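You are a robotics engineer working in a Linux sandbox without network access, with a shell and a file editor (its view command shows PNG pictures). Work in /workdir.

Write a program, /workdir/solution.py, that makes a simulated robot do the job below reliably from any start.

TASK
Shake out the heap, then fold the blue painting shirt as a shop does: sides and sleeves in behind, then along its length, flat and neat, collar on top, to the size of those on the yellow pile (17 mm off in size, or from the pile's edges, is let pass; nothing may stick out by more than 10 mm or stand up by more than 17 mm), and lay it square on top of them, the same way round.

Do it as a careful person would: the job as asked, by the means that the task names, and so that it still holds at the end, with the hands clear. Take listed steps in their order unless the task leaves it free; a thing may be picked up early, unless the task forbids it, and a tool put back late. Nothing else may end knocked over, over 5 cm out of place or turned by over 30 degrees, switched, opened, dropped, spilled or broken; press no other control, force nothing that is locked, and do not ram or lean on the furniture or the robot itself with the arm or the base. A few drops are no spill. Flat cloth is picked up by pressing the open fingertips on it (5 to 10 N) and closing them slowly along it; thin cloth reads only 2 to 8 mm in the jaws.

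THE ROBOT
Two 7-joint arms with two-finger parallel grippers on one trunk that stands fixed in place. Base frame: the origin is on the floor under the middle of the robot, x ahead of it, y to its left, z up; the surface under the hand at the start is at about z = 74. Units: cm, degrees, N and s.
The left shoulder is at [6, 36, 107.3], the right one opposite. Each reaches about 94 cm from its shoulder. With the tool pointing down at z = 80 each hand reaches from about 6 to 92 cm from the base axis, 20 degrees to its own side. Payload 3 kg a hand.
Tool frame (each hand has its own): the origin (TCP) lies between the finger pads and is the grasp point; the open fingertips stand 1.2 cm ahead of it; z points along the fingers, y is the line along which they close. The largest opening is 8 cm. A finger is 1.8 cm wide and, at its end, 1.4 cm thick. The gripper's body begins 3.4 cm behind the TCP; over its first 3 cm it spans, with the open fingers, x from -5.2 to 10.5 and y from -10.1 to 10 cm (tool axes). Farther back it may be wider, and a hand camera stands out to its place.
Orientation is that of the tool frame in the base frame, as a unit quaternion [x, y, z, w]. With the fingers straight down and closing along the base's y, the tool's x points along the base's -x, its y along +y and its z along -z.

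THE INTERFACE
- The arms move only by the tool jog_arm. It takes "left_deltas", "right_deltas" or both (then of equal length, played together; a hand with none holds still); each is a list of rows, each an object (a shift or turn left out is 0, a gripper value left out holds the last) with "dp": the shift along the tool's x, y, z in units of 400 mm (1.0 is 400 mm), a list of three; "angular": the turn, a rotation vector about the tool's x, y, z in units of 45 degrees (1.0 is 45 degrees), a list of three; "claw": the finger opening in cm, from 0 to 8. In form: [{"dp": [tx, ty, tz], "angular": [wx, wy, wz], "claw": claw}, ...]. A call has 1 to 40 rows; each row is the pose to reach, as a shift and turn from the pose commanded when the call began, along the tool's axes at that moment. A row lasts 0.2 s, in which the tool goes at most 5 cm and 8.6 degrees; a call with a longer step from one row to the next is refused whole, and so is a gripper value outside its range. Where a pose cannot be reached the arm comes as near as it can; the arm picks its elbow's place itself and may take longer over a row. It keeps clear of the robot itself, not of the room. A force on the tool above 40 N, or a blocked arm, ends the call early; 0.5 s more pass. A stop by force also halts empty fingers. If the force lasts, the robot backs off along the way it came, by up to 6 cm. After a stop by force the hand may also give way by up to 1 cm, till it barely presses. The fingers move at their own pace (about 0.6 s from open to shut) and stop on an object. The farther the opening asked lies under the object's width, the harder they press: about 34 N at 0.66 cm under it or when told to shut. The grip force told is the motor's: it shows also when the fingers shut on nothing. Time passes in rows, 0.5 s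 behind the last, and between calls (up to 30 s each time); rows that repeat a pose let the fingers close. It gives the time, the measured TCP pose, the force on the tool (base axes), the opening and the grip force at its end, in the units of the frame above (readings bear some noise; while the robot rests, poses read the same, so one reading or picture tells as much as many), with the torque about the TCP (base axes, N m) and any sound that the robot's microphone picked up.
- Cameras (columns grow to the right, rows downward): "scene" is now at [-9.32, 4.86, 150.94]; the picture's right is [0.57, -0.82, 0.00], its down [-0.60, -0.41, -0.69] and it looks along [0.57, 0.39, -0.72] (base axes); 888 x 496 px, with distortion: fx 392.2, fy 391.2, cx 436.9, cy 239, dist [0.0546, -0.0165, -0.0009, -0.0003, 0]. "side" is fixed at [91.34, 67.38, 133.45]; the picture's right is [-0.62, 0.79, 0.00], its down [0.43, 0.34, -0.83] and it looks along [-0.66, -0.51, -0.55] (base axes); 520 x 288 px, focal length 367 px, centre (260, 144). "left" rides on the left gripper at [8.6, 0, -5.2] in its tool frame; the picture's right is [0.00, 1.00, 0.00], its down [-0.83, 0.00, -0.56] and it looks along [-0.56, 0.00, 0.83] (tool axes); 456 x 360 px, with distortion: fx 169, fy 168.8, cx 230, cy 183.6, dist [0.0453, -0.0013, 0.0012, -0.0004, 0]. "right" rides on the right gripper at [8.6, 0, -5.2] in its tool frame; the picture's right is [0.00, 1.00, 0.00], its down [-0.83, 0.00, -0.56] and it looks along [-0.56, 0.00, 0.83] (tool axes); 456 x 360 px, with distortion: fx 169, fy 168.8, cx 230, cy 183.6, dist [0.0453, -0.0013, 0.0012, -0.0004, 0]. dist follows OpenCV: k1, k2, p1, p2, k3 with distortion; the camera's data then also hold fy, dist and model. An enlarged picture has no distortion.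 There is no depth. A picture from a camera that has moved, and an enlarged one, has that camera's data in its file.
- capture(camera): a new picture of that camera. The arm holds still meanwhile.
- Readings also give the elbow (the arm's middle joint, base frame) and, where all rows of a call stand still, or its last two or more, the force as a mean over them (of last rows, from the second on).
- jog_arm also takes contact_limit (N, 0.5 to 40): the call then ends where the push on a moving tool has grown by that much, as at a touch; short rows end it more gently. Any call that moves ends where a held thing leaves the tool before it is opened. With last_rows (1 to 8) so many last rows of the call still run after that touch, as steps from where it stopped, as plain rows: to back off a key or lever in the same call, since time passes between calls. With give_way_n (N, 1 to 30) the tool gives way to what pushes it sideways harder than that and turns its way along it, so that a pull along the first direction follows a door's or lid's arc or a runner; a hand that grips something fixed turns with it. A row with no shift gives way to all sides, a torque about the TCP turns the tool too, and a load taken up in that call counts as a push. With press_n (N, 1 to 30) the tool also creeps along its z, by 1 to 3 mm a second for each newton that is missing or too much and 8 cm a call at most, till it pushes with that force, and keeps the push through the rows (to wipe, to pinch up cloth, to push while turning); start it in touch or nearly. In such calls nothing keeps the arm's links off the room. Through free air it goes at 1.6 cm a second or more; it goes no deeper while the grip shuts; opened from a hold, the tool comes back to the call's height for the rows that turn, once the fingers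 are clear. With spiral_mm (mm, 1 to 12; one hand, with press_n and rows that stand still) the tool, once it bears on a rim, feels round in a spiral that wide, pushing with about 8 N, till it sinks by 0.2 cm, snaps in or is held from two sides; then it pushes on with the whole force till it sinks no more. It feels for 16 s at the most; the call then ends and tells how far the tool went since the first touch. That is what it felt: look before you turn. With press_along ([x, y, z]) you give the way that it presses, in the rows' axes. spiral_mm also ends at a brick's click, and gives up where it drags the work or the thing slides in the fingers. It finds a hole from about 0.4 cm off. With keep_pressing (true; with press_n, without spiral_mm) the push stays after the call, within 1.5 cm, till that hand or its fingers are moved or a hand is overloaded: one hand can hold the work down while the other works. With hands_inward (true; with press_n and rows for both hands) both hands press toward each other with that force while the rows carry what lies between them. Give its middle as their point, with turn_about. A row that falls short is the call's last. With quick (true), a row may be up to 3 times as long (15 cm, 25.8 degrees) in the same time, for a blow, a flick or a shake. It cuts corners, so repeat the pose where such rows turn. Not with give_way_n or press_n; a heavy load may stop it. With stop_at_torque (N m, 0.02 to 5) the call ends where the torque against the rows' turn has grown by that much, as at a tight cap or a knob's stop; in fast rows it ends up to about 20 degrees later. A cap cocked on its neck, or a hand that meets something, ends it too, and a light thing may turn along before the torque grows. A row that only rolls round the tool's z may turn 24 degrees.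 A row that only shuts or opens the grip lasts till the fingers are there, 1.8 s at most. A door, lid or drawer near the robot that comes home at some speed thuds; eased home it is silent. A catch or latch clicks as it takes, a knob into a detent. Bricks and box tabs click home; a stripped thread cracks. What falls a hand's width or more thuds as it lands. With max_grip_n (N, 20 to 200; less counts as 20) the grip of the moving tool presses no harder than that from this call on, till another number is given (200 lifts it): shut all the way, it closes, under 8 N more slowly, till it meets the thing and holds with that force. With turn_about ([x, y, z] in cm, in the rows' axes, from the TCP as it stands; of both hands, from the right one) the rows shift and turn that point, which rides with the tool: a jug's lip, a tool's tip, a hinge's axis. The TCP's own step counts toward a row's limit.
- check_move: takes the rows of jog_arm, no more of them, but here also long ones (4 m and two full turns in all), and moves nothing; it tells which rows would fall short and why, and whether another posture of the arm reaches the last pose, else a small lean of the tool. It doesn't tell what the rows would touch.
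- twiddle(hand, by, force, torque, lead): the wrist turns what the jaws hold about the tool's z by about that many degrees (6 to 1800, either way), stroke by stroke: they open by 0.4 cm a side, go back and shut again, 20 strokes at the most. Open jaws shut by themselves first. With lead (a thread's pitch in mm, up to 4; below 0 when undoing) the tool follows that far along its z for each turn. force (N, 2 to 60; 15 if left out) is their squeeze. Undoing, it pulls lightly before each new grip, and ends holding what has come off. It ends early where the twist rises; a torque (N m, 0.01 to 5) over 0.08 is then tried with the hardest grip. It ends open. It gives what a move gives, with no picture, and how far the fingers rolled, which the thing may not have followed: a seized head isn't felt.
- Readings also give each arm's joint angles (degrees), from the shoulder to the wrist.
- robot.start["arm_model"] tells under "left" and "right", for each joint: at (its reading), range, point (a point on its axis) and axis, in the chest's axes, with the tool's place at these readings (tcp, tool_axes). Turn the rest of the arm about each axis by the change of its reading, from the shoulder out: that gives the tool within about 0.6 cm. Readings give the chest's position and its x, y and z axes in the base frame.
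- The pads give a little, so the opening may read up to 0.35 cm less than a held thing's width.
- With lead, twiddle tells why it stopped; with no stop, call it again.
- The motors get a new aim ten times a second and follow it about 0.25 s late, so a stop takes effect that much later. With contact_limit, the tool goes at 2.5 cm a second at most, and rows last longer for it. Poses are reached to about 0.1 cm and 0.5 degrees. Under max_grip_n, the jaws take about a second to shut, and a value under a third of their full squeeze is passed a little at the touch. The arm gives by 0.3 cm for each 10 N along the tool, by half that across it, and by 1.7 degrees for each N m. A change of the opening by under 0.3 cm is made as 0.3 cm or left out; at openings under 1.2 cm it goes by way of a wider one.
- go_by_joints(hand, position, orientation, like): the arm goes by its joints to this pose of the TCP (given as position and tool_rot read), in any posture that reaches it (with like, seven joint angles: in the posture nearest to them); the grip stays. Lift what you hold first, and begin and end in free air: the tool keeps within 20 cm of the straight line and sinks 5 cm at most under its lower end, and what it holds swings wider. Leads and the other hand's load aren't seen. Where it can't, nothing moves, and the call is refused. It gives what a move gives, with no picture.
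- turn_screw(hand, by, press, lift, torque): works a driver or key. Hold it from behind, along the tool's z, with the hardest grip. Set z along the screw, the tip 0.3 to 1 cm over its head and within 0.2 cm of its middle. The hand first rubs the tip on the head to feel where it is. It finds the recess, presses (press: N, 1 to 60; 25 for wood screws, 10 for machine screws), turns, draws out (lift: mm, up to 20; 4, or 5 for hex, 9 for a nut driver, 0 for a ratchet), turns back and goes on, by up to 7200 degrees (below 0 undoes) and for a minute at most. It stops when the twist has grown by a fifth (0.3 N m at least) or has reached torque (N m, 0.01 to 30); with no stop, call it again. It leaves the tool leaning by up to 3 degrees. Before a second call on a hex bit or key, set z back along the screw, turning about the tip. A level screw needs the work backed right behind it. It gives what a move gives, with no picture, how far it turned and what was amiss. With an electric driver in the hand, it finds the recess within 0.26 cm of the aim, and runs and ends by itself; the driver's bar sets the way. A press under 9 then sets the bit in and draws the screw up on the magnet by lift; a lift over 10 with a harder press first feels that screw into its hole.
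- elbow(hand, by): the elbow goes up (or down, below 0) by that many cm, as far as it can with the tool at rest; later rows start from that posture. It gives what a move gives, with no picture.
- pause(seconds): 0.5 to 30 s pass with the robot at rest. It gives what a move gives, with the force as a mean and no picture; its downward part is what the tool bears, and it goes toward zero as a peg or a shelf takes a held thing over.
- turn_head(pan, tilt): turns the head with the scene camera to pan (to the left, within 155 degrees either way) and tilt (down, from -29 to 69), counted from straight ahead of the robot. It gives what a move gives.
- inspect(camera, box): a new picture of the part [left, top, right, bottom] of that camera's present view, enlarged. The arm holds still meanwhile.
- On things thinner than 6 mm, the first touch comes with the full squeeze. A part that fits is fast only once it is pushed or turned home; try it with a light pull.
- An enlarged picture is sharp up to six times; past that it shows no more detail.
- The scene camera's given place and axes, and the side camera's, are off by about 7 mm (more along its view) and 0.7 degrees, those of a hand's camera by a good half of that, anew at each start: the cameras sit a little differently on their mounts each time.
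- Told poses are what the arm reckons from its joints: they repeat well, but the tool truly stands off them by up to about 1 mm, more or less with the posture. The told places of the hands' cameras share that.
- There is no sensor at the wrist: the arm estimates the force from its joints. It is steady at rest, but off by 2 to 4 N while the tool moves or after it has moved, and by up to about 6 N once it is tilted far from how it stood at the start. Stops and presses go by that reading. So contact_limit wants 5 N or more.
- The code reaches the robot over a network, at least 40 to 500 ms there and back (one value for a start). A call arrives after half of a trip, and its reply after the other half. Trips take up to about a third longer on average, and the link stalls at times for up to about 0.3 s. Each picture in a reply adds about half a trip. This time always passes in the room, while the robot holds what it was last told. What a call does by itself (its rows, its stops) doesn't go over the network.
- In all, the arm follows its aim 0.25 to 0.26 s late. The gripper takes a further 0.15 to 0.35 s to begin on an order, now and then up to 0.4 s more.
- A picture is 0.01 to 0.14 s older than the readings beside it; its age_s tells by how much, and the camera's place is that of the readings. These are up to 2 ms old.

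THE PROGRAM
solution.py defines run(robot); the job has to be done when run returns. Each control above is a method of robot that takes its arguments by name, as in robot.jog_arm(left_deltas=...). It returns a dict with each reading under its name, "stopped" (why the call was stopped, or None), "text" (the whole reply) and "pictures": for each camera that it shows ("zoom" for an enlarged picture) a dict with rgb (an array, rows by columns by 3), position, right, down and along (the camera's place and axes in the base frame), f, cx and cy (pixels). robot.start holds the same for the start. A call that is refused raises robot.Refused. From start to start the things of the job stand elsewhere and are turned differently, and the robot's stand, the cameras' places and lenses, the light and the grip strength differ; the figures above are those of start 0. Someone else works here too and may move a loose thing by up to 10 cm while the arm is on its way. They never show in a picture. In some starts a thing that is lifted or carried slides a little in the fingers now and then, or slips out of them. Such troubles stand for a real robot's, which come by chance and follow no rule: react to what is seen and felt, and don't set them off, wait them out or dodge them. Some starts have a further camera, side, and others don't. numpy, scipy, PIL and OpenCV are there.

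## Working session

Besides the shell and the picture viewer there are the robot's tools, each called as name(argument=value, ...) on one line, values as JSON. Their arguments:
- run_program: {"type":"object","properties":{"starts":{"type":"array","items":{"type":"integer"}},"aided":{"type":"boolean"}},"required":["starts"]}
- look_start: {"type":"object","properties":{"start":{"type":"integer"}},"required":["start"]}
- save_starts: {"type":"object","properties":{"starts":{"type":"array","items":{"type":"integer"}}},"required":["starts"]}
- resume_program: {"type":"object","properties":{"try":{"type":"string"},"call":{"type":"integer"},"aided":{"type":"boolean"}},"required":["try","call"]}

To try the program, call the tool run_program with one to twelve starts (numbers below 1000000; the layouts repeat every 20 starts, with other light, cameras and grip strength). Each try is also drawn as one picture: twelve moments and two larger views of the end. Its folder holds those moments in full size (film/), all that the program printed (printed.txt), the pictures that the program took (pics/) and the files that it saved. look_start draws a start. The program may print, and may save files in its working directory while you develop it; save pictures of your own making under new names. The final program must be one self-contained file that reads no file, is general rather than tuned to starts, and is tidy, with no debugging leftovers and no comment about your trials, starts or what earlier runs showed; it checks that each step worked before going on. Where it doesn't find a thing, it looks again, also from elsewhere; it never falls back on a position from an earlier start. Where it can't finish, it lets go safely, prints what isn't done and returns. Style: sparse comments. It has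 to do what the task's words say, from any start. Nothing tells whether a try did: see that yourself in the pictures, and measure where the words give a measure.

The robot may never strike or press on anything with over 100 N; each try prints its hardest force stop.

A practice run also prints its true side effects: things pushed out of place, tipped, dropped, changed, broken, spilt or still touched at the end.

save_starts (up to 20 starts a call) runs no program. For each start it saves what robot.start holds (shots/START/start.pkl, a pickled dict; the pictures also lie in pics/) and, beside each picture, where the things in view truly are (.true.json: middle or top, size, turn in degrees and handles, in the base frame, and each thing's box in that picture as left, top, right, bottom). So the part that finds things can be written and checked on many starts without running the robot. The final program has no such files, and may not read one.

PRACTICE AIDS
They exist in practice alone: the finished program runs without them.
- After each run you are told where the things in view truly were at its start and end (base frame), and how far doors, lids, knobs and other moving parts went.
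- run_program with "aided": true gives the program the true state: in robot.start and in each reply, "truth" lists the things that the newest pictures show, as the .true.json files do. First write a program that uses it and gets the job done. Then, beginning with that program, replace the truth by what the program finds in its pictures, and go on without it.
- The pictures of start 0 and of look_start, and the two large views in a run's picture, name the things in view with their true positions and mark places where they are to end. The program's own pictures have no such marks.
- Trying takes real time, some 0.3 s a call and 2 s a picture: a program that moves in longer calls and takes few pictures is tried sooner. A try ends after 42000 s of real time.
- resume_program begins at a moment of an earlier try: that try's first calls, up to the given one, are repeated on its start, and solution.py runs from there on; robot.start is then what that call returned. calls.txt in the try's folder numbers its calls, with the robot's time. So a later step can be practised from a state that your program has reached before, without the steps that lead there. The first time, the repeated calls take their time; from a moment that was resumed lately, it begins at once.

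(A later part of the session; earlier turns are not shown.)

```bash
cd /workdir/src; cat t34.py; export OMP_NUM_THREADS=1; timeout 170 python3 -u t34.py; echo rc=$?
```

```text
"""flatten() on the kinematic mock with a force stop put into the first pat."""
from mock2 import *
src=open('/tmp/clean.py').read()
for k in (6,14,1):
    g={}; exec(compile(src,'solution.py','exec'),g); m=Mock(k); j=g['Job'](m); j.survey()
    t=PILES[k]; f=t['yaw']+90; c=np.array(t['centre'][:2]); m.neck=(c+11*U(f),f); m.poly=place(PACK,*m.neck); m.spots=place([(-6,14),(-2,14),(2,14),(6,14),(6,18),(-3,19)],*m.neck); m.z=79.5; m.warn=[]
    g['Shape'].hump=lambda s,o,t:(j.pile.centre,1.0); jog=m.jog_arm; left=[1]; log=[]
    def stop(left_deltas=None,**kw):
        hit='pat' in m.where() and left and left.pop()
        r=jog(left_deltas=left_deltas[:9] if hit else left_deltas,**kw); log.append((len(left_deltas),round(r['left_position'][2],1)))
        return dict(r,stopped='force') if hit else r
    m.jog_arm=stop; j.flatten(); print(k,'ok',log,m.warn)
6 ok [(7, 102.3), (40, 84.8), (2, 89.8), (40, 81.3), (25, 85.3), (7, 102.3), (4, 102.3)] []
14 ok [(7, 102.3), (40, 84.8), (2, 89.8), (40, 81.3), (25, 85.3), (6, 102.3), (4, 102.3)] []
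1 ok [(7, 102.3), (40, 84.8), (2, 89.8), (40, 81.3), (25, 85.3), (6, 102.3), (4, 102.3)] []
rc=0
```

```bash
cd /workdir/src; head -c 1500 t31.py; export OMP_NUM_THREADS=1; timeout 280 python3 -u t31.py; echo rc=$?
```

```text
"""flatten() on the kinematic mock for all piles, with the re-pat path forced."""
from mock2 import *
src=open('/tmp/clean.py').read()
for k in range(20):
    g={}; exec(compile(src,'solution.py','exec'),g); m=Mock(k); j=g['Job'](m); j.survey()
    t=PILES[k]; f=t['yaw']+90; c=np.array(t['centre'][:2]); m.neck=(c+11*U(f),f); m.poly=place(PACK,*m.neck); m.spots=place([(-6,14),(-2,14),(2,14),(6,14),(6,18),(-3,19)],*m.neck); m.z=79.5; m.warn=[]
    rises=[1.5,1.5,1.0]; base=[]; real=g['Shape'].hump
    def hump(s,other,top):
        real(s,other,top); base.append(np.round(other['position']-s.picture['position'],1).tolist()); return j.pile.at(*((10,-8),(-10,-8),(0,0))[len(base)-1]),rises.pop(0)
    g['Shape'].hump=hump
    try: j.flatten(); r='ok'
    except g['Setback'] as e: r=e
    print(k,r,base[:1],len(base),[w[:110] for w in m.warn[:3]])
0 ok [[-0.3, 9.3, 0.0]] 3 []
1 ok [[-0.3, 9.3, 0.0]] 3 []
2 ok [[-0.3, 9.3, 0.0]] 3 []
3 ok [[-0.3, 9.3, 0.0]] 3 []
4 ok [[-0.3, 9.3, 0.0]] 3 []
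5 ok [[-0.3, 9.3, 0.0]] 3 []
6 ok [[-0.3, 9.3, 0.0]] 3 []
7 ok [[-0.3, 9.3, 0.0]] 3 []
8 ok [[-0.3, 9.3, 0.0]] 3 []
9 ok [[-0.3, 9.3, 0.0]] 3 []
10 ok [[-0.3, 9.3, 0.0]] 3 []
11 ok [[-0.3, 9.3, 0.0]] 3 []
12 ok [[-0.3, 9.3, 0.0]] 3 []
13 ok [[-0.3, 9.3, 0.0]] 3 []
14 ok [[-0.3, 9.3, 0.0]] 3 []
15 ok [[-0.3, 9.3, 0.0]] 3 []
16 ok [[-0.3, 9.3, 0.0]] 3 []
17 ok [[-0.3, 9.3, 0.0]] 3 []
18 ok [[-0.3, 9.3, 0.0]] 3 []
19 ok [[-0.3, 9.3, 0.0]] 3 []
rc=0
```

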